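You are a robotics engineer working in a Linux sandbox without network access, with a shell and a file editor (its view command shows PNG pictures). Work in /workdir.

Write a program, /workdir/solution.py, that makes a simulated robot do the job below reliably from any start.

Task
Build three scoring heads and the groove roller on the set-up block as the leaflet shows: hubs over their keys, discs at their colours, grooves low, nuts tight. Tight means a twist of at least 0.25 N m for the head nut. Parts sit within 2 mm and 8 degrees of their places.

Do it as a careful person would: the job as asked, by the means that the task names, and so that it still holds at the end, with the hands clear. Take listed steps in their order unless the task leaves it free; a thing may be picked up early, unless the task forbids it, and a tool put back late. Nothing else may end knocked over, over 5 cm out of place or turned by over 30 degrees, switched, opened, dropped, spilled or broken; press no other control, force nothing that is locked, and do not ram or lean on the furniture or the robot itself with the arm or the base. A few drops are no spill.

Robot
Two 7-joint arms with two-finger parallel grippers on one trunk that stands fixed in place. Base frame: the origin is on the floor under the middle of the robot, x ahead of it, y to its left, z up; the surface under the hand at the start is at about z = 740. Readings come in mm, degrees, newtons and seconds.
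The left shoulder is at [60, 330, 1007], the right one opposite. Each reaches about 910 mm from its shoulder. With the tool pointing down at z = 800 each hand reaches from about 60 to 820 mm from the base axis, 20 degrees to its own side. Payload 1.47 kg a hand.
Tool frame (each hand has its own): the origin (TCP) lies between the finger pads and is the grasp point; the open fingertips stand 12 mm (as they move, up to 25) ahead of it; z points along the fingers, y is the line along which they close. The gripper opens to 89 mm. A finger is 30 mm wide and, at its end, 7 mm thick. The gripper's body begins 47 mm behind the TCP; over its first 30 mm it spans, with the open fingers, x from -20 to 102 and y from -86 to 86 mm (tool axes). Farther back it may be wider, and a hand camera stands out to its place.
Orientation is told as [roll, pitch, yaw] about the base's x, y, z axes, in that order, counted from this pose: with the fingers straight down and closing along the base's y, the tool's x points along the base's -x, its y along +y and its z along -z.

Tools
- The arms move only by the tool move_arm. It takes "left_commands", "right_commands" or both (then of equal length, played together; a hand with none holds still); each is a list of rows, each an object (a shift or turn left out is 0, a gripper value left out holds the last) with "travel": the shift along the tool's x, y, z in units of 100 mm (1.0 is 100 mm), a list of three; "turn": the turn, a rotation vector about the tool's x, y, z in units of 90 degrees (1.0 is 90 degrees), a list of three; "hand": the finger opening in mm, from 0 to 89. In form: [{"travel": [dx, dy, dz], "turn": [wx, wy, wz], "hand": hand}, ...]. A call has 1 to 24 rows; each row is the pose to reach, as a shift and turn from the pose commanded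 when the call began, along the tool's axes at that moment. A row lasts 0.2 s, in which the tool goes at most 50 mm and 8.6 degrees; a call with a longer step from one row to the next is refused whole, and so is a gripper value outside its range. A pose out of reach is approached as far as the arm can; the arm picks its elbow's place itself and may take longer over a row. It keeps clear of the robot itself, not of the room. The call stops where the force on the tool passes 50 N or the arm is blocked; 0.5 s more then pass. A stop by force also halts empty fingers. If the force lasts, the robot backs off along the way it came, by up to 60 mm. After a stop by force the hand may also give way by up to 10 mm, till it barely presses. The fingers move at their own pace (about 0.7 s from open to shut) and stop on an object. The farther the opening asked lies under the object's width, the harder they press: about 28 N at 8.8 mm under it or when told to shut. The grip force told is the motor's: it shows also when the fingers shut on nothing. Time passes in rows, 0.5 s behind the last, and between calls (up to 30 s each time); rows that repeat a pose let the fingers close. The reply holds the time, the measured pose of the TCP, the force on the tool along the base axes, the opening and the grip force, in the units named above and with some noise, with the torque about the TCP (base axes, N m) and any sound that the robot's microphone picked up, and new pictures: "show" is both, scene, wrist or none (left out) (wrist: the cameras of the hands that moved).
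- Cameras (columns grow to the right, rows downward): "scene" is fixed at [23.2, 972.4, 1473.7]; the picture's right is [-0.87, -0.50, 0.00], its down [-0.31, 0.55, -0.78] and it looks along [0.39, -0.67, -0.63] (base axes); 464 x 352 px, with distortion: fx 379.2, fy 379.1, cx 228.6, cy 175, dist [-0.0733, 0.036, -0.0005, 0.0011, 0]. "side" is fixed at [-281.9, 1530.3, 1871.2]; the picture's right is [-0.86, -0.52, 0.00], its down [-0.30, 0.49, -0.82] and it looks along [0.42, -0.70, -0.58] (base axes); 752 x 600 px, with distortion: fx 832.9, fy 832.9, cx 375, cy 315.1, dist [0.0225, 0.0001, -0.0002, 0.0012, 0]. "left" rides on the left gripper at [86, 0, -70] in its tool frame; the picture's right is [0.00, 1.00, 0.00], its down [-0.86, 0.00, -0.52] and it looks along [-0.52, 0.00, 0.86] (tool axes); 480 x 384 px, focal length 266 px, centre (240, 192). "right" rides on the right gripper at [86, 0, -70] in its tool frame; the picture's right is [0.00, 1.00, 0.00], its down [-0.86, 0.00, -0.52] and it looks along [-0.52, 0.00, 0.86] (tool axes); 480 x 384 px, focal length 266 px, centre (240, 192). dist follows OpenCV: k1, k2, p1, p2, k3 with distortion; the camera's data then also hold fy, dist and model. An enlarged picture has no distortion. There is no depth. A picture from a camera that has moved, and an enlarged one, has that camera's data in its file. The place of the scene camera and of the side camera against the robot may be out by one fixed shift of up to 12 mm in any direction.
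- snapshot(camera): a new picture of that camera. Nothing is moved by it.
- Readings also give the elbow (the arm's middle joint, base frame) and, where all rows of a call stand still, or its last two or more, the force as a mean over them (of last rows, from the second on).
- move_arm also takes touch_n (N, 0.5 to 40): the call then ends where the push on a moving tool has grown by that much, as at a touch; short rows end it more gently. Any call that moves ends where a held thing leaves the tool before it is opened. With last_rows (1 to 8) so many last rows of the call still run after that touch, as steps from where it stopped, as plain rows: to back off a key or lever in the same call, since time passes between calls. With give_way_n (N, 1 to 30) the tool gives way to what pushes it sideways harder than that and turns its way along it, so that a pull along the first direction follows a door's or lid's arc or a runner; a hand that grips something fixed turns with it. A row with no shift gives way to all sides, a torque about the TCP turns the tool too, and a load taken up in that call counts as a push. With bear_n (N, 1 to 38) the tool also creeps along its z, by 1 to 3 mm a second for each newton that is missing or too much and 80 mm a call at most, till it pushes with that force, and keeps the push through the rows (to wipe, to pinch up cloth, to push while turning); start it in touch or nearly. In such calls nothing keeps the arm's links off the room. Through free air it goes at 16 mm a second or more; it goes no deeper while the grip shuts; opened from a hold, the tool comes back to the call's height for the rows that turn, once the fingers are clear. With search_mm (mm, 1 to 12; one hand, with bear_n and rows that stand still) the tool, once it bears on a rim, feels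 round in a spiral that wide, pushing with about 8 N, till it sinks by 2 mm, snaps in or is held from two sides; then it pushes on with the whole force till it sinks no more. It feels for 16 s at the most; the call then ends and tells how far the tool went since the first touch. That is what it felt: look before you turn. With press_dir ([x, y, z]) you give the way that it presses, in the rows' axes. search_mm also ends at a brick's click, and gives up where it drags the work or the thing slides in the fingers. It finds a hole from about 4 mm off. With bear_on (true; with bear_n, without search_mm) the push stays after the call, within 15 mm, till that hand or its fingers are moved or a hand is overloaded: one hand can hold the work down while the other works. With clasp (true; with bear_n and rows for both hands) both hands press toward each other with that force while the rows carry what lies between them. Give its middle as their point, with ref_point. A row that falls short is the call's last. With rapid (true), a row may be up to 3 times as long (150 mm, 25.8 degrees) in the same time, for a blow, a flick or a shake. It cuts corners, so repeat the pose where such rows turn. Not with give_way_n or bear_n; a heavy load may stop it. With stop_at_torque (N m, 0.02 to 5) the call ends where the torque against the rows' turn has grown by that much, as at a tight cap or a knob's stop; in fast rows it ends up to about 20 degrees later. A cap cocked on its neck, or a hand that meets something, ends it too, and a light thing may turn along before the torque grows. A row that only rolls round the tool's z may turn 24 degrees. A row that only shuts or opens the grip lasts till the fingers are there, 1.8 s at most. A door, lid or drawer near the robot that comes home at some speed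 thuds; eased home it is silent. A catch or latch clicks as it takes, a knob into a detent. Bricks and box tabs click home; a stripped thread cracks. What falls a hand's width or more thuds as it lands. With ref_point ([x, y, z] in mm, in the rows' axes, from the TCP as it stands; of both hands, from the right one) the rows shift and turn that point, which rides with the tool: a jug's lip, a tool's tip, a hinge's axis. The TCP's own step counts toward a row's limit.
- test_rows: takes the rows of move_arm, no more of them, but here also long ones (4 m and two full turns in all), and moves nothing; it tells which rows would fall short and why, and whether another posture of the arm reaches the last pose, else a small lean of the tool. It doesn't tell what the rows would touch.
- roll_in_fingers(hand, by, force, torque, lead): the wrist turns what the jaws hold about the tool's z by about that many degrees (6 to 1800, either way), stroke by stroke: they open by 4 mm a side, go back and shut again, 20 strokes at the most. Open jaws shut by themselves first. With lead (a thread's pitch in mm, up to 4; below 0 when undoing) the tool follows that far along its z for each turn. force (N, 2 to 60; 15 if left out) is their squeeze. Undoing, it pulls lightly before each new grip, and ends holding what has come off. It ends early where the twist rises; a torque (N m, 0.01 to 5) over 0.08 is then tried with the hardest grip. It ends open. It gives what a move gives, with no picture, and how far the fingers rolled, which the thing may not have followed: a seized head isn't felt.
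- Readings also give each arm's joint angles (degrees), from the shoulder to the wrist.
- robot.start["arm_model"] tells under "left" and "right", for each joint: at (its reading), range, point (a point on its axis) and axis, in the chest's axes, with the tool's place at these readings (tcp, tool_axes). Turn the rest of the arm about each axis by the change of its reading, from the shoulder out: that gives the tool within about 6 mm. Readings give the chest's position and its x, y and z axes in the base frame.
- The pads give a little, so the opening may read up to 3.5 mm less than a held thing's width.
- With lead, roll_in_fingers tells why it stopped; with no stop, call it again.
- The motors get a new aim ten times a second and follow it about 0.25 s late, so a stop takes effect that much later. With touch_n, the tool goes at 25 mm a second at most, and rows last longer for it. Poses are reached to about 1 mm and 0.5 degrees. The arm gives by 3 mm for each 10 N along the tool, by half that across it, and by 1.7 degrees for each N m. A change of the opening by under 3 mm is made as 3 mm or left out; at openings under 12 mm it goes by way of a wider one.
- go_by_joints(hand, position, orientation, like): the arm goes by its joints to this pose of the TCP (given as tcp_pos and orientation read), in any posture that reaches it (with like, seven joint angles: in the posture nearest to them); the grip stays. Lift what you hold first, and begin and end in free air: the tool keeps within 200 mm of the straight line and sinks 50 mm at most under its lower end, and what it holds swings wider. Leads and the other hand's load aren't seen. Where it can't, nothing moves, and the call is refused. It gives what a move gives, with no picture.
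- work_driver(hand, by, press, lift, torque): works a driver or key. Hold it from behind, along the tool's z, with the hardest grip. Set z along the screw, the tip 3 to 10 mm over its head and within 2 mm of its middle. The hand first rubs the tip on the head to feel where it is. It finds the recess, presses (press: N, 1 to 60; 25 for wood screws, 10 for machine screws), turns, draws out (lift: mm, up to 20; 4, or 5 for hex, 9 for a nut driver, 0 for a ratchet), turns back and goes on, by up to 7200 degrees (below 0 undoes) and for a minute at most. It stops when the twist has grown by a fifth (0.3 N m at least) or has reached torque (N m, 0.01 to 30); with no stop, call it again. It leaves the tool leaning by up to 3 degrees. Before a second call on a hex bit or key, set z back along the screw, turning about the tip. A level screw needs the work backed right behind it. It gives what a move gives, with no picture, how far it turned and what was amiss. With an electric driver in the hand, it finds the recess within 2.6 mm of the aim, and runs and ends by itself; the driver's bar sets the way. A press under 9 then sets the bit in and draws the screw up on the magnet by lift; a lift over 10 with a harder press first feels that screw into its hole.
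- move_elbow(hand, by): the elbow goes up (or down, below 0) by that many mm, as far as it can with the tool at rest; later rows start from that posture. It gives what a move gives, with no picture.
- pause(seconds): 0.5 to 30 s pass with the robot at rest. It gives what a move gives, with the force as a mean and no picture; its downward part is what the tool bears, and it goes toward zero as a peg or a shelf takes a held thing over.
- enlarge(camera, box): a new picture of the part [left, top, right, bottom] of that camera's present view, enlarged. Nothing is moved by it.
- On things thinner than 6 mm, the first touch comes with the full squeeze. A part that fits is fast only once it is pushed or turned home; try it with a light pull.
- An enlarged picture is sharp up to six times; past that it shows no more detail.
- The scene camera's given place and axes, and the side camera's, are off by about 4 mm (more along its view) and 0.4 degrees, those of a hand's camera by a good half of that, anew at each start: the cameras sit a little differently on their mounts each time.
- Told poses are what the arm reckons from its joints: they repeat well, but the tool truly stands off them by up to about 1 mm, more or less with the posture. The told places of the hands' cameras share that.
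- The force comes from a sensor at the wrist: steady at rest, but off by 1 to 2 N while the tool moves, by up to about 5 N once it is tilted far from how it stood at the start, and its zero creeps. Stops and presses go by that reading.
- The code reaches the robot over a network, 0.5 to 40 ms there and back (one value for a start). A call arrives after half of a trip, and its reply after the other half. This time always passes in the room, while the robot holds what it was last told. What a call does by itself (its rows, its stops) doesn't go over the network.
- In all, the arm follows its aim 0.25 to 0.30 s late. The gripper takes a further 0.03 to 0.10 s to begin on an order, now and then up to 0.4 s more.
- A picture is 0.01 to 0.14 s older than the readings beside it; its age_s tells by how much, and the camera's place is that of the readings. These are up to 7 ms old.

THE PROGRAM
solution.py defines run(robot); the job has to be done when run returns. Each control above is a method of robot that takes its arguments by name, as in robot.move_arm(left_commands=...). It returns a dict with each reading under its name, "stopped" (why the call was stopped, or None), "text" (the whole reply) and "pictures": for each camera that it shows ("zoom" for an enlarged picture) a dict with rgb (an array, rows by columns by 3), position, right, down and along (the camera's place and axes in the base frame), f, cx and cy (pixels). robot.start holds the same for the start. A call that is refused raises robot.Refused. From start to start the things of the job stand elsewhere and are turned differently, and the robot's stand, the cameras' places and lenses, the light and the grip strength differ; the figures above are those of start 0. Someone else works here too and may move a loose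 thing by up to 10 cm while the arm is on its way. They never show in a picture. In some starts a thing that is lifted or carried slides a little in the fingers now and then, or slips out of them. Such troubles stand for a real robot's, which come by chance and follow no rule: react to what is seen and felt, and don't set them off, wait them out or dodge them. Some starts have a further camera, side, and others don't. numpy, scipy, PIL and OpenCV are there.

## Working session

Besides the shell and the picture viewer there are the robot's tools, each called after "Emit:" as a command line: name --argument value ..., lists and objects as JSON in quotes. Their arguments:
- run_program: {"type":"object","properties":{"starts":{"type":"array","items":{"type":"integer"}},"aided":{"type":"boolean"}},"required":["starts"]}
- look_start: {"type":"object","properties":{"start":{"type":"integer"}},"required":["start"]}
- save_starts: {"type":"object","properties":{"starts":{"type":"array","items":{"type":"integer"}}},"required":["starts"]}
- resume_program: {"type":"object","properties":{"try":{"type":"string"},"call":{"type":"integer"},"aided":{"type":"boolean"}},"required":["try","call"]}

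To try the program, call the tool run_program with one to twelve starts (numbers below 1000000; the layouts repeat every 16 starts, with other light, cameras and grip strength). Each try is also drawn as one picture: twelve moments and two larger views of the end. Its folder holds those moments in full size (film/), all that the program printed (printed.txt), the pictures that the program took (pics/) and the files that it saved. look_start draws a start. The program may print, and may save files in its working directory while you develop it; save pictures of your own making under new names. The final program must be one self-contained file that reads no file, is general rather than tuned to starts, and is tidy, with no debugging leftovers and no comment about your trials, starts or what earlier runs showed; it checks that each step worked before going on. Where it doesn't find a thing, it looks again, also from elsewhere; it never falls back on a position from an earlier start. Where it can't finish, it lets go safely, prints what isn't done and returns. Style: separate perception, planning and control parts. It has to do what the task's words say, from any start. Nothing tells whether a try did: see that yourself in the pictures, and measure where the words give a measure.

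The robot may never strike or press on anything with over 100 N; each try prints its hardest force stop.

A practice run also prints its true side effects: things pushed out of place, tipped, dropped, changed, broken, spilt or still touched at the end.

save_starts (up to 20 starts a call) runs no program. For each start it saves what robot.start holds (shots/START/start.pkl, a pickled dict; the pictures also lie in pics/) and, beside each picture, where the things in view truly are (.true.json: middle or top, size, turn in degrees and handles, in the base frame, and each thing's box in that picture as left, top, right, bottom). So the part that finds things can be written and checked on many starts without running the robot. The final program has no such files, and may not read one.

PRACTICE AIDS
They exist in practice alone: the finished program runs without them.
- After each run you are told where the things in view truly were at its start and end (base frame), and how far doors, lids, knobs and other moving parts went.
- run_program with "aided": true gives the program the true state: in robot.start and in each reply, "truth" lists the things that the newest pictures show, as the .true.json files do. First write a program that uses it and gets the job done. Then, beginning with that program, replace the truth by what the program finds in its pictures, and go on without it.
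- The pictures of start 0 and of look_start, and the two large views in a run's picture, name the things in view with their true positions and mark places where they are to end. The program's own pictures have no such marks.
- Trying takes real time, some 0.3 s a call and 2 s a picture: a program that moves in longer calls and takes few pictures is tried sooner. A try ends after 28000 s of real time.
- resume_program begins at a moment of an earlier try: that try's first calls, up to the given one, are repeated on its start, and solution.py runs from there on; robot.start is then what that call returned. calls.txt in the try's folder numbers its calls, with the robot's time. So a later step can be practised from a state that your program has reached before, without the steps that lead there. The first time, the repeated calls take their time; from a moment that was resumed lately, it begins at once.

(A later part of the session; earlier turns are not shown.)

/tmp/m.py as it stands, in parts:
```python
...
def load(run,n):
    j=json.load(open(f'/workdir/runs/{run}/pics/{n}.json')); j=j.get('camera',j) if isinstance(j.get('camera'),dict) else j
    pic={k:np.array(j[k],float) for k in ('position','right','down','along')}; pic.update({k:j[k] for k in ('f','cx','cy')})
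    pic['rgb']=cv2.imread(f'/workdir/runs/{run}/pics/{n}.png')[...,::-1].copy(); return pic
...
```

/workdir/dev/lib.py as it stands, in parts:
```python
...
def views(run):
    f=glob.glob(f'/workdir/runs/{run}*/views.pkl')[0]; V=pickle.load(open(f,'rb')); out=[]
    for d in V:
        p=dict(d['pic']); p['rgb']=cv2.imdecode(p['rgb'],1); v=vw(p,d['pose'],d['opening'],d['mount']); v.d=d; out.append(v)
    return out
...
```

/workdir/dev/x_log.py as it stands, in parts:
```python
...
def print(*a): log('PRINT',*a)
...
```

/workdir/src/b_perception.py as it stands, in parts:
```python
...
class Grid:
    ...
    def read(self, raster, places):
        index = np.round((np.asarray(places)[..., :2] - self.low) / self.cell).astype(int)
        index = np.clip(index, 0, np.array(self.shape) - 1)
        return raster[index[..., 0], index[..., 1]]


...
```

```bash
cd /workdir && sed -n 655,800p runs/038_start407/log.txt | cut -c1-230
```

```text
 610 1300.7   set_opening left 62.80 = None pose[596.8 -24.7 797.2 -0.3 -0.3 110.0] F[0.100 0.600 -0.200] M-0.04 open62.7
 612 1301.9   fit_leaning nut V182 [596.0 -23.6 780.2] [0.000 0.000 1.000] 4 = fit[595.8 -23.1 779.5] lean0.0 q0.78 
 612 1301.9   note  nut[596.0 -23.6 780.2] V182 fit[595.8 -23.1 779.5] lean0.0 q0.78 = None 
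 612 1301.9 >fit  sleeve tall-peg
 612 1301.9  plan_carry  sleeve[488.3 12.4 805.3] ([690.2 23.2 819.3]) (0, -8, -15, 8) tall-peg = carry c0.1 sleeve[488.3 12.4 805.3] hold[0.0 0.0 -3.1] ax[0.000 0.000 -1.000] yaw-2 -> [690.2 23.2 819.3] yaw-1 
 612 1301.9  >pick  left carry c0.1 sleeve[488.3 12.4 805.3] hold[0.0 0.0 -3.1] ax[0.000 0.000 -1.000] yaw-2 -> [690.2 23.2 819.3] yaw-1
 613 1303.5   set_opening left 43.40 = None pose[596.7 -24.9 825.4 -0.3 -0.3 110.0] F[0.100 0.600 -0.300] M-0.01 open42.9
 615 1307.6   fit_leaning sleeve V183 [488.3 12.4 805.3] [0.000 0.000 1.000] 12 = fit[488.7 12.1 804.2] ax[0.012 -0.000 1.000] lean0.7 q0.78 
 615 1307.6   note  sleeve[488.3 12.4 805.3] V183 fit[488.7 12.1 804.2] ax[0.012 -0.000 1.000] lean0.7 q0.78 = None 
 616 1307.6   check_others  left (sleeve[487.9 12.1 805.3]) = () 
 617 1308.8   settle left [487.9 12.1 840.2 0.0 0.0 -1.6] = None miss[0.383 -0.438 0.172 0.000 0.400 0.052]
 618 1312.0   lower left 38.17 3 4 = -0.53 pose[488.2 12.1 801.7 0.0 0.4 -1.5] F[0.300 0.700 0.000] M-0.03 open42.9
 619 1312.0   fit_leaning sleeve V185 [487.9 12.1 805.3] [0.000 0.000 1.000] 4 = fit[488.1 12.1 805.3] ax[0.004 0.001 1.000] lean0.2 q0.69 
 619 1312.0   note  sleeve[487.9 12.1 805.3] V185 fit[488.1 12.1 805.3] ax[0.004 0.001 1.000] lean0.2 q0.69 = None 
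 620 1313.4   set_opening left 21.40 = None pose[488.2 12.2 802.0 0.0 0.4 -1.5] F[0.400 1.000 0.000] M-0.02 open31.2
 621 1314.3   lower left -8 4 20 = 0.20 pose[488.0 12.1 810.2 0.0 0.4 -1.5] F[0.2 0.8 -2.1] M-0.02 open31.2
 621 1314.3  >slide_on  left tall-peg -0.96
 625 1324.5   fit_leaning sleeve V186 [690.2 22.6 890.5] [-0.002 0.000 1.000] 3 = fit[688.4 22.6 891.7] ax[-0.011 -0.018 1.000] lean1.2 q0.25 
 625 1324.5   fit_held sleeve V186 [690.2 22.6 890.5] [-0.002 0.000 1.000] = fit[680.3 23.3 882.1] ax[-0.130 0.010 0.992] lean7.5 q0.33 
 625 1324.5   measure_hold  left = False hold[0.2 0.0 -3.6] ax[0.007 0.000 -1.000]
 625 1324.5   !slide_on  Setback('the sleeve does not go on the tall peg')
 625 1324.5  PRINT Sleeve for the tall peg: the sleeve does not go on the tall peg
 625 1324.5  >recover  left
 625 1324.5   >put_aside  left
 625 1324.5    >set_down  left [499.0 24.0 805.3] -1.00
 628 1332.1     fit_leaning sleeve V187 [498.7 24.5 825.2] [0.002 -0.000 1.000] 3 = fit[501.7 25.5 823.5] ax[0.002 0.001 1.000] lean0.1 q0.23 
 628 1332.1     fit_held sleeve V187 [498.7 24.5 825.2] [0.002 -0.000 1.000] = fit[481.1 25.1 811.5] ax[-0.516 0.014 0.856] lean31.1 q0.43 
 628 1332.1     measure_hold  left = False hold[0.2 0.0 -3.6] ax[0.007 0.000 -1.000]
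 629 1337.5     lower left 30 1.50 15 = 6.00 pose[501.7 23.2 797.6 -0.1 -0.1 -1.0] F[0.2 2.2 8.8] M-0.04 open30.8
 629 1337.5     >let_go  left [501.5 23.2 805.3]
 630 1339.7      set_opening left 43.40 = None pose[501.6 23.2 797.6 -0.1 -0.1 -1.0] F[0.300 0.800 0.100] M-0.02 open43.7
 632 1341.2      fit_leaning sleeve V188 [501.5 23.2 805.3] [0.000 0.000 1.000] 4 = fit[503.7 23.2 807.1] ax[-0.006 0.004 1.000] lean0.4 q0.38 
 632 1341.2      !let_go  Setback('the sleeve is not where it should be')
 632 1341.2     !set_down  Setback('the sleeve is not where it should be')
 632 1341.2    !put_aside  Setback('the sleeve is not where it should be')
 632 1341.2   PRINT While putting a part aside: the sleeve is not where it should be
 633 1342.1  >recover  right
 633 1342.1  >search  sleeve [501.5 23.2 805.3]
 634 1343.3     ~move_elbow  left hand out of reach, approached as far as the arm can: row 1
 635 1345.4   >look_for_fallen  left sleeve [501.5 23.2 751.3]
 637 1345.4    note  sleeve[503.1 23.0 805.2] V190 fit[503.1 23.0 805.2] ax[-0.533 0.022 0.846] lean32.2 q0.70 = None 
 639 1356.6    fit_leaning sleeve V191 [503.1 23.0 805.2] [-0.533 0.022 0.846] 6 = fit[502.9 22.9 805.8] ax[-0.537 0.028 0.843] lean32.6 q0.73 
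 639 1356.6  plan_carry  sleeve[503.1 23.0 805.2]ax[-0.533 0.022 0.846] ([690.2 23.2 819.3]) (0, -8, -15, 8) tall-peg = carry c1.0 sleeve[503.1 23.0 805.2]ax[-0.533 0.022 0.846] hold[0.0 0.0 -3.1] ax[0.000 0.000 -1.000] yaw-5 -> [
 639 1356.6  >pick  left carry c1.0 sleeve[503.1 23.0 805.2]ax[-0.533 0.022 0.846] hold[0.0 0.0 -3.1] ax[0.000 0.000 -1.000] yaw-5 -> [690.2 23.2 819.3] yaw-1
 640 1358.4   set_opening left 43.40 = None pose[496.9 23.9 878.2 -0.2 0.1 -4.6] F[0.100 0.600 -0.100] M-0.03 open43.3
 642 1361.0   fit_leaning sleeve V192 [503.1 23.0 805.2] [-0.533 0.022 0.846] 12 = fit[502.1 23.2 808.4] ax[-0.522 0.026 0.852] lean31.5 q0.45 
 642 1361.0   note  sleeve[503.1 23.0 805.2]ax[-0.533 0.022 0.846] V192 fit[502.1 23.2 808.4] ax[-0.522 0.026 0.852] lean31.5 q0.45 = None 
 643 1361.0   check_others  left (sleeve[502.1 23.2 808.4]ax[-0.522 0.026 0.852]) = () 
 645 1362.9   settle left [503.7 23.1 854.4 1.1 -31.5 -5.0] = None miss[0.162 -0.091 -0.057 -0.227 -0.186 0.339]
 646 1366.9   lower left 48.50 3 4 = 0.20 pose[503.8 23.4 806.0 0.9 -31.7 -4.7] F[-0.1 0.6 1.1] M-0.08 open43.3
 647 1366.9   fit_leaning sleeve V194 [502.1 23.2 808.4] [-0.522 0.026 0.852] 4 = fit[502.0 22.9 806.2] ax[-0.516 0.021 0.856] lean31.1 q0.34 
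 647 1366.9   !pick  Setback('the sleeve is not where it should be')
 647 1366.9  PRINT Sleeve for the tall peg: the sleeve is not where it should be
 647 1366.9  >recover  left
 648 1368.1  >recover  right
 648 1368.1  >search  sleeve [502.1 23.2 808.4]
 649 1370.8   >look_for_fallen  left sleeve [502.1 23.2 751.3]
 651 1370.8    note  sleeve[503.0 22.9 804.9] V196 fit[503.0 22.9 804.9] ax[-0.537 0.025 0.843] lean32.6 q0.74 = None 
 653 1382.3    fit_leaning sleeve V197 [503.0 22.9 804.9] [-0.537 0.025 0.843] 6 = fit[502.7 23.0 805.7] ax[-0.551 0.014 0.834] lean33.5 q0.74 
 653 1382.3  plan_carry  sleeve[503.0 22.9 804.9]ax[-0.537 0.025 0.843] ([690.2 23.2 819.3]) (0, -8, -15, 8) tall-peg = carry c1.0 sleeve[503.0 22.9 804.9]ax[-0.537 0.025 0.843] hold[0.0 0.0 -3.1] ax[0.000 0.000 -1.000] yaw-5 -> [
 653 1382.3  >pick  left carry c1.0 sleeve[503.0 22.9 804.9]ax[-0.537 0.025 0.843] hold[0.0 0.0 -3.1] ax[0.000 0.000 -1.000] yaw-5 -> [690.2 23.2 819.3] yaw-1
 654 1384.1   set_opening left 43.40 = None pose[496.7 23.1 877.7 0.2 0.0 -4.7] F[0.300 0.800 0.100] M-0.04 open43.7
 656 1386.6   fit_leaning sleeve V198 [503.0 22.9 804.9] [-0.537 0.025 0.843] 12 = fit[503.2 23.1 807.8] ax[-0.525 0.027 0.850] lean31.7 q0.47 
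 656 1386.6   note  sleeve[503.0 22.9 804.9]ax[-0.537 0.025 0.843] V198 fit[503.2 23.1 807.8] ax[-0.525 0.027 0.850] lean31.7 q0.47 = None 
 657 1386.6   check_others  left (sleeve[503.2 23.1 807.8]ax[-0.525 0.027 0.850]) = () 
 658 1387.7   settle left [504.8 23.0 853.8 1.1 -31.7 -5.0] = None miss[0.295 0.372 0.271 -0.077 -0.279 0.037]
 659 1391.6   lower left 48.93 3 4 = -0.67 pose[505.4 22.9 804.5 1.0 -32.0 -5.0] F[-0.100 0.600 1.000] M-0.06 open43.7
 660 1391.6   fit_leaning sleeve V200 [503.2 23.1 807.8] [-0.525 0.027 0.850] 4 = fit[502.3 23.1 806.4] ax[-0.515 0.027 0.857] lean31.0 q0.36 
 660 1391.6   !pick  Setback('the sleeve is not where it should be')
 660 1391.6  PRINT Sleeve for the tall peg: the sleeve is not where it should be
 660 1391.6  >recover  left
 661 1392.8  >recover  right
 661 1392.8  >search  sleeve [503.2 23.1 807.8]
 662 1395.9   >look_for_fallen  left sleeve [503.2 23.1 751.3]
 664 1395.9    note  sleeve[503.2 23.1 805.1] V202 fit[503.2 23.1 805.1] ax[-0.532 0.023 0.846] lean32.2 q0.75 = None 
 666 1407.3    fit_leaning sleeve V203 [503.2 23.1 805.1] [-0.532 0.023 0.846] 6 = fit[502.5 23.0 805.6] ax[-0.541 0.041 0.840] lean32.8 q0.74 
 666 1407.3  plan_carry  sleeve[503.2 23.1 805.1]ax[-0.532 0.023 0.846] ([690.2 23.2 819.3]) (0, -8, -15, 8) tall-peg = carry c1.0 sleeve[503.2 23.1 805.1]ax[-0.532 0.023 0.846] hold[0.0 0.0 -3.1] ax[0.000 0.000 -1.000] yaw-5 -> [
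 666 1407.3  >pick  left carry c1.0 sleeve[503.2 23.1 805.1]ax[-0.532 0.023 0.846] hold[0.0 0.0 -3.1] ax[0.000 0.000 -1.000] yaw-5 -> [690.2 23.2 819.3] yaw-1
 667 1409.1   set_opening left 43.40 = None pose[496.2 23.5 877.7 0.1 -0.1 -4.6] F[0.300 0.400 0.000] M-0.03 open43.3
 669 1411.6   fit_leaning sleeve V204 [503.2 23.1 805.1] [-0.532 0.023 0.846] 12 = fit[506.0 23.2 804.3] ax[-0.531 0.011 0.848] lean32.0 q0.40 
 669 1411.6   !pick  Setback('the sleeve is not where it should be')
 669 1411.6  PRINT Sleeve for the tall peg: the sleeve is not where it should be
 669 1411.6  >recover  left
 669 1411.6  >recover  right
 669 1411.6  >search  sleeve [503.2 23.1 805.1]
 670 1414.8   >look_for_fallen  left sleeve [503.2 23.1 751.3]
 672 1414.8    note  sleeve[503.1 23.0 805.1] V206 fit[503.1 23.0 805.1] ax[-0.530 0.022 0.848] lean32.0 q0.72 = None 
 674 1426.3    fit_leaning sleeve V207 [503.1 23.0 805.1] [-0.530 0.022 0.848] 6 = fit[502.5 22.9 805.7] ax[-0.551 0.022 0.834] lean33.4 q0.74 
 674 1426.3  plan_carry  sleeve[503.1 23.0 805.1]ax[-0.530 0.022 0.848] ([690.2 23.2 819.3]) (0, -8, -15, 8) tall-peg = carry c1.0 sleeve[503.1 23.0 805.1]ax[-0.530 0.022 0.848] hold[0.0 0.0 -3.1] ax[0.000 0.000 -1.000] yaw-5 -> [
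 674 1426.3  >pick  left carry c1.0 sleeve[503.1 23.0 805.1]ax[-0.530 0.022 0.848] hold[0.0 0.0 -3.1] ax[0.000 0.000 -1.000] yaw-5 -> [690.2 23.2 819.3] yaw-1
 675 1428.1   set_opening left 43.40 = None pose[497.1 23.6 877.8 -0.2 -0.2 -4.5] F[0.300 0.400 -0.200] M-0.02 open43.7
 677 1430.3   fit_leaning sleeve V208 [503.1 23.0 805.1] [-0.530 0.022 0.848] 12 = fit[503.2 23.2 807.5] ax[-0.524 0.034 0.851] lean31.7 q0.47 
 677 1430.3   note  sleeve[503.1 23.0 805.1]ax[-0.530 0.022 0.848] V208 fit[503.2 23.2 807.5] ax[-0.524 0.034 0.851] lean31.7 q0.47 = None 
 678 1430.3   check_others  left (sleeve[503.2 23.2 807.5]ax[-0.524 0.034 0.851]) = () 
 680 1432.3   settle left [504.8 23.1 853.4 0.6 -31.7 -4.9] = None miss[0.070 -0.132 0.475 -0.230 -0.032 0.598]
 681 1436.2   lower left 48.98 3 4 = -0.12 pose[505.7 23.1 804.8 0.4 -31.7 -4.3] F[-0.400 0.600 0.900] M-0.06 open43.7
 682 1436.2   fit_leaning sleeve V210 [503.2 23.2 807.5] [-0.524 0.034 0.851] 4 = fit[501.2 23.7 806.5] ax[-0.517 0.046 0.855] lean31.2 q0.36 
 682 1436.2   !pick  Setback('the sleeve is not where it should be')
 682 1436.2  PRINT Sleeve for the tall peg: the sleeve is not where it should be
 682 1436.2  >recover  left
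 683 1437.4  >recover  right
 683 1437.4  >search  sleeve [503.2 23.2 807.5]
 684 1440.1   >look_for_fallen  left sleeve [503.2 23.2 751.3]
 686 1440.1    note  sleeve[502.5 22.9 806.1] V212 fit[502.5 22.9 806.1] ax[-0.382 0.052 0.923] lean22.7 q0.73 = None 
 688 1451.2    fit_leaning sleeve V213 [502.5 22.9 806.1] [-0.382 0.052 0.923] 6 = fit[502.4 23.0 806.4] ax[-0.396 0.002 0.918] lean23.3 q0.77 
 688 1451.2  plan_carry  sleeve[502.5 22.9 806.1]ax[-0.382 0.052 0.923] ([690.2 23.2 819.3]) (0, -8, -15, 8) tall-peg = carry c1.0 sleeve[502.5 22.9 806.1]ax[-0.382 0.052 0.923] hold[0.0 0.0 -3.1] ax[0.000 0.000 -1.000] yaw-10 -> 
 688 1451.2  >pick  left carry c1.0 sleeve[502.5 22.9 806.1]ax[-0.382 0.052 0.923] hold[0.0 0.0 -3.1] ax[0.000 0.000 -1.000] yaw-10 -> [690.2 23.2 819.3] yaw-1
 689 1453.0   set_opening left 43.40 = None pose[496.2 23.0 878.9 0.1 0.1 -4.7] F[0.200 0.600 -0.300] M-0.02 open43.3
 691 1455.1   fit_leaning sleeve V214 [502.5 22.9 806.1] [-0.382 0.052 0.923] 12 = fit[502.7 23.1 806.7] ax[-0.393 0.028 0.919] lean23.2 q0.63 
 691 1455.1   note  sleeve[502.5 22.9 806.1]ax[-0.382 0.052 0.923] V214 fit[502.7 23.1 806.7] ax[-0.393 0.028 0.919] lean23.2 q0.63 = None 
 692 1455.1   check_others  left (sleeve[502.7 23.1 806.7]ax[-0.393 0.028 0.919]) = () 
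 693 1456.3   settle left [504.0 23.0 849.5 2.4 -23.1 -10.3] = None miss[0.549 -0.132 -0.739 0.072 -0.028 0.055]
 694 1459.9   lower left 44.89 3 4 = 0.49 pose[504.2 23.0 804.4 2.5 -23.1 -10.3] F[-0.400 0.400 0.600] M-0.04 open43.3
 695 1459.9   fit_leaning sleeve V216 [502.7 23.1 806.7] [-0.393 0.028 0.919] 4 = fit[503.2 23.1 807.3] ax[-0.402 0.002 0.916] lean23.7 q0.75 
 695 1459.9   note  sleeve[502.7 23.1 806.7]ax[-0.393 0.028 0.919] V216 fit[503.2 23.1 807.3] ax[-0.402 0.002 0.916] lean23.7 q0.75 = None 
 696 1461.3   set_opening left 21.40 = None pose[504.1 23.2 804.3 2.6 -23.1 -10.2] F[-1.1 0.9 0.6] M-0.01 open31.2
 697 1462.2   lower left -8 4 20 = 0.70 pose[504.2 23.4 813.0 2.5 -23.0 -10.2] F[-0.5 0.3 -1.3] M-0.05 open31.2
 697 1462.2  >slide_on  left tall-peg -0.96
 700 1468.4   fit_leaning sleeve V217 [689.5 21.8 890.1] [0.000 0.002 1.000] 3 = fit[689.6 22.1 889.5] ax[-0.006 -0.006 1.000] lean0.5 q0.79 
 700 1468.4   fit_held sleeve V217 [689.5 21.8 890.1] [0.000 0.002 1.000] = fit[689.6 22.1 889.5] ax[-0.006 -0.006 1.000] lean0.5 q0.79 
 700 1468.4   measure_hold  left = True hold[-0.3 0.3 -2.5] ax[0.011 -0.008 -1.000]
 704 1473.2   settle left [689.9 22.9 870.8 -0.5 0.6 -1.0] = None miss[-0.191 -0.912 0.149 0.078 -0.036 -0.144]
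 705 1477.0     ~move_arm  stopped in row 17 (left hand): TOUCH, as far along as the tool got
 705 1477.0   lower left 56.15 1.50 5 = 37.15 pose[690.0 22.8 851.9 -0.4 0.6 -1.1] F[0.300 0.600 0.000] M-0.03 open31.2
 707 1483.1   lower left 37.15 1.50 10 = -0.65 pose[689.4 23.0 814.1 -0.5 0.7 -1.1] F[1.9 1.5 -1.9] M-0.03 open30.8
 707 1483.1  >let_go  left [690.2 23.2 819.3]
 708 1484.5   set_opening left 43.40 = None pose[689.6 22.6 814.6 -0.6 0.7 -1.1] F[0.200 0.600 -0.300] M-0.02 open43.7
 710 1486.0   fit_leaning sleeve V218 [690.2 23.2 819.3] [0.000 0.000 1.000] 4 = fit[690.6 23.5 818.7] ax[0.003 -0.008 1.000] lean0.5 q0.72 
 710 1486.0   note  sleeve[690.2 23.2 819.3] V218 fit[690.6 23.5 818.7] ax[0.003 -0.008 1.000] lean0.5 q0.72 = None 
 710 1486.0 >fit  roller tall-peg
 710 1486.0  plan_carry  roller[697.8 -195.8 779.3] ([690.2 23.2 806.0]) (0, -8, -15, 8) tall-peg = None 
 710 1486.0  >bring_nearer  roller[697.8 -195.8 779.3] tall-peg
 710 1486.0   plan_carry  roller[697.8 -195.8 779.3] ([523.0 -117.0 779.3], [514.0 -162.0 779.3], [490.0 -84.0 779.3], [487.0 -39.0 779.3]) (0, -8, -15, 8) = carry c0.0 roller[697.8 -195.8 779.3] hold[0.0 0.0 -8.5] ax[0.000 0.000 
 710 1486.0   plan_carry  roller[697.8 -195.8 779.3] ([523.0 -117.0 779.3], [514.0 -162.0 779.3], [490.0 -84.0 779.3], [487.0 -39.0 779.3]) (0, -8, -15, 8) = carry c4.4 roller[697.8 -195.8 779.3] hold[2.5 0.0 -3.0] ax[0.500 0.000 
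 710 1486.0   >pick  right carry c0.0 roller[697.8 -195.8 779.3] hold[0.0 0.0 -8.5] ax[0.000 0.000 -1.000] yaw-308 -> [523.0 -117.0 779.3] yaw-310
 712 1492.9    set_opening right 78.60 = None pose[334.8 -561.5 958.9 0.1 0.3 -84.8] F[0.200 0.800 -0.400] M-0.02 open78.7
 715 1500.5    fit_leaning roller V219 [697.8 -195.8 779.3] [0.000 0.000 1.000] 12 = fit[698.1 -197.6 779.9] lean0.0 q0.81 
 715 1500.5    note  roller[697.8 -195.8 779.3] V219 fit[698.1 -197.6 779.9] lean0.0 q0.81 = None 
 716 1500.5    check_others  right (roller[698.4 -197.2 779.3]) = () 
 717 1501.8    settle right [698.4 -197.2 808.8 0.0 0.0 -308.1] = None miss[-0.563 0.199 -0.247 0.200 0.000 -0.079]
 718 1504.9    lower right 37.75 3 4 = 0.65 pose[698.2 -197.4 771.5 0.2 0.0 -308.2] F[0.1 1.1 -0.4] M-0.02 open78.7
 719 1504.9    fit_leaning roller V221 [698.4 -197.2 779.3] [0.000 0.000 1.000] 4 = fit[698.1 -197.7 780.2] lean0.0 q0.85 
 719 1504.9    note  roller[698.4 -197.2 779.3] V221 fit[698.1 -197.7 780.2] lean0.0 q0.85 = None 
 720 1506.5    set_opening right 56.60 = None pose[698.0 -197.3 771.7 0.2 0.0 -308.2] F[0.6 1.3 -0.6] M-0.05 open66.5
 721 1507.6    lower right -8 4 20 = -2.60 pose[697.6 -197.9 777.1 0.3 0.1 -308.2] F[0.3 1.2 -8.6] M-0.03 open66.5
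 721 1507.6   >set_down  right [523.0 -117.0 779.3] -310.30
```

```bash
cd /workdir && cat > /tmp/vs.py <<'E'
import pickle,cv2,numpy as np,sys
def vs(run,nos,out,w=400,cols=4):
    V=pickle.load(open(f'/workdir/runs/{run}/views.pkl','rb'))
    ims=[]
    for n in nos:
        im=cv2.imdecode(V[n]['pic']['rgb'],1)[...,::-1]; im=cv2.resize(im,(w,int(w*.8)),interpolation=cv2.INTER_AREA).copy()
        cv2.putText(im,f'V{n}',(5,20),0,.7,(0,255,255),2); ims.append(im)
    while len(ims)%cols: ims.append(ims[0]*0)
    cv2.imwrite(out,np.vstack([np.hstack(ims[i:i+cols]) for i in range(0,len(ims),cols)]))
    return V
E
python3 - <<'E'
exec(open('/tmp/vs.py').read())
V=vs('038_start407',[185,186,187,188,190,191,192,194,198,200,214,216],'/tmp/a.png')
for n in [185,186,187,188,190,191,192,194,212,214,216]:
    print(n,V[n]['call'],np.round(V[n]['pose'],1),[t for t in V[n]['truth'] if t[0]=='sleeve'])
V=vs('038_start422',[103,105,107,109,113,137,139,140],'/tmp/b.png')
for n in [103,107,109,113,139]: print(n,[t for t in V[n]['truth']])
E
sed -n 621,626p runs/038_start407/calls.txt | cut -c1-600
```

```text
185 619 [ 4.882e+02  1.210e+01  8.017e+02  0.000e+00  4.000e-01 -1.500e+00] [('sleeve', [489.0, 12.0, 773.0], 137.0, 0)]
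186 625 [ 6.904e+02  2.260e+01  8.869e+02  0.000e+00  3.000e-01 -1.000e+00] [('sleeve', [672.0, 21.0, 838.0], 138.0, 27)]
187 628 [ 4.989e+02  2.450e+01  8.216e+02  0.000e+00  5.000e-01 -1.000e+00] [('sleeve', [508.0, 25.0, 779.0], 137.0, 33)]
188 632 [ 4.997e+02  2.410e+01  8.420e+02  0.000e+00  6.000e-01 -1.000e+00] [('sleeve', [515.0, 23.0, 778.0], 139.0, 23)]
190 637 [ 4.897e+02  2.390e+01  8.896e+02  2.000e-01 -2.000e-01 -5.100e+00] [('sleeve', [515.0, 23.0, 778.0], 139.0, 23)]
191 639 [ 4.967e+02  2.360e+01  8.782e+02  2.000e-01 -2.000e-01 -4.600e+00] [('sleeve', [515.0, 23.0, 778.0], 139.0, 23)]
192 642 [504.3  22.7 863.6   1.5 -32.3  -5.3] [('sleeve', [515.0, 23.0, 778.0], 139.0, 23)]
194 647 [503.8  23.4 806.    0.9 -31.7  -4.7] [('sleeve', [515.0, 23.0, 778.0], 139.0, 23)]
212 686 [ 4.925e+02  2.420e+01  8.897e+02  0.000e+00  1.000e-01 -4.700e+00] [('sleeve', [515.0, 23.0, 778.0], 139.0, 23)]
214 691 [ 5.037e+02  2.340e+01  8.608e+02  6.000e-01 -2.270e+01 -9.900e+00] [('sleeve', [515.0, 23.0, 778.0], 139.0, 23)]
216 695 [504.2  23.  804.4   2.5 -23.1 -10.3] [('sleeve', [515.0, 23.0, 778.0], 139.0, 23)]
103 [('hub', [547.0, 214.0, 768.0], -89.0, 0), ('washer', [400.0, 487.0, 759.0], -83.0, 0), ('yellow disc', [548.0, 214.0, 768.0], -103.0, 0), ('washer', [548.0, 214.0, 771.0], -100.0, 0), ('hub', [547.0, 120.0, 768.0], -93.0, 0), ('washer', [547.0, 120.0, 765.0], -99.0, 0), ('red disc', [547.0, 120.0, 768.0], -36.0, 0), ('washer', [560.0, 353.0, 751.0], -96.0, 0), ('hub', [547.0, 26.0, 768.0], -91.0, 0), ('washer', [547.0, 26.0, 765.0], -122.0, 0), ('blue disc', [547.0, 26.0, 768.0], 6.0, 0), ('washer', [547.0, 214.0, 765.0], -93.0, 0), ('sleeve', [816.0, -127.0, 773.0], -43.0, 0), ('roller', [637.0, -193.0, 760.0], -115.0, 0), ('collar', [611.0, -70.0, 746.0],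 -37.0, 0), ('nut', [531.0, -92.0, 761.0], -91.0, 0)]
107 [('hub', [547.0, 214.0, 768.0], -89.0, 0), ('washer', [400.0, 487.0, 759.0], -83.0, 0), ('yellow disc', [548.0, 214.0, 768.0], -103.0, 0), ('washer', [548.0, 214.0, 771.0], -100.0, 0), ('hub', [547.0, 120.0, 768.0], -93.0, 0), ('washer', [547.0, 120.0, 765.0], -99.0, 0), ('red disc', [547.0, 120.0, 768.0], -36.0, 0), ('washer', [560.0, 353.0, 751.0], -96.0, 0), ('hub', [547.0, 26.0, 768.0], -91.0, 0), ('washer', [547.0, 26.0, 765.0], -122.0, 0), ('blue disc', [547.0, 26.0, 768.0], 6.0, 0), ('washer', [547.0, 214.0, 765.0], -93.0, 0), ('sleeve', [816.0, -127.0, 773.0], -43.0, 0), ('roller', [637.0, -193.0, 760.0], -115.0, 0), ('collar', [611.0, -70.0, 746.0], -37.0, 0), ('nut', [531.0, -92.0, 761.0], -91.0, 0)]
109 [('hub', [547.0, 214.0, 768.0], -89.0, 0), ('washer', [396.0, 495.0, 759.0], -82.0, 0), ('yellow disc', [548.0, 214.0, 768.0], -103.0, 0), ('washer', [548.0, 214.0, 771.0], -100.0, 0), ('hub', [547.0, 120.0, 768.0], -93.0, 0), ('washer', [547.0, 120.0, 765.0], -99.0, 0), ('red disc', [547.0, 120.0, 768.0], -36.0, 0), ('washer', [559.0, 364.0, 751.0], -95.0, 0), ('hub', [547.0, 26.0, 768.0], -91.0, 0), ('washer', [547.0, 26.0, 765.0], -122.0, 0), ('blue disc', [547.0, 26.0, 768.0], 6.0, 0), ('washer', [547.0, 214.0, 765.0], -93.0, 0), ('sleeve', [816.0, -127.0, 773.0], -43.0, 0), ('roller', [637.0, -193.0, 760.0], -115.0, 0), ('collar', [611.0, -70.0, 746.0], -37.0, 0), ('nut', [531.0, -92.0, 761.0], -91.0, 0)]
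113 [('hub', [547.0, 214.0, 768.0], -89.0, 0), ('washer', [396.0, 495.0, 759.0], -82.0, 0), ('yellow disc', [548.0, 214.0, 768.0], -103.0, 0), ('washer', [548.0, 214.0, 771.0], -100.0, 0), ('hub', [547.0, 120.0, 768.0], -93.0, 0), ('washer', [547.0, 120.0, 765.0], -99.0, 0), ('red disc', [547.0, 120.0, 768.0], -36.0, 0), ('washer', [559.0, 364.0, 751.0], -95.0, 0), ('hub', [547.0, 26.0, 768.0], -91.0, 0), ('washer', [547.0, 26.0, 765.0], -122.0, 0), ('blue disc', [547.0, 26.0, 768.0], 6.0, 0), ('washer', [547.0, 214.0, 765.0], -93.0, 0), ('sleeve', [816.0, -127.0, 773.0], -43.0, 0), ('roller', [637.0, -193.0, 760.0], -115.0, 0), ('collar', [611.0, -70.0, 746.0], -37.0, 0), ('nut', [531.0, -92.0, 761.0], -91.0, 0)]
139 [('hub', [547.0, 214.0, 768.0], -89.0, 0), ('washer', [396.0, 496.0, 759.0], -82.0, 0), ('yellow disc', [548.0, 214.0, 768.0], -103.0, 0), ('washer', [548.0, 214.0, 771.0], -100.0, 0), ('hub', [547.0, 120.0, 768.0], -93.0, 0), ('washer', [547.0, 120.0, 765.0], -99.0, 0), ('red disc', [547.0, 120.0, 768.0], -36.0, 0), ('washer', [561.0, 361.0, 751.0], -95.0, 0), ('hub', [547.0, 26.0, 768.0], -91.0, 0), ('washer', [547.0, 26.0, 765.0], -122.0, 0), ('blue disc', [547.0, 26.0, 768.0], 6.0, 0), ('washer', [547.0, 214.0, 765.0], -93.0, 0), ('sleeve', [816.0, -127.0, 773.0], -43.0, 0), ('roller', [637.0, -193.0, 760.0], -115.0, 0), ('collar', [611.0, -70.0, 746.0], -37.0, 0), ('nut', [531.0, -92.0, 761.0], -91.0, 0)]
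621 1314.3 s move_arm
622 1319.2 s move_arm
623 1323.7 s move_arm
624 1324.5 s move_arm
625 1324.5 s enlarge
626 1330.4 s move_arm
```

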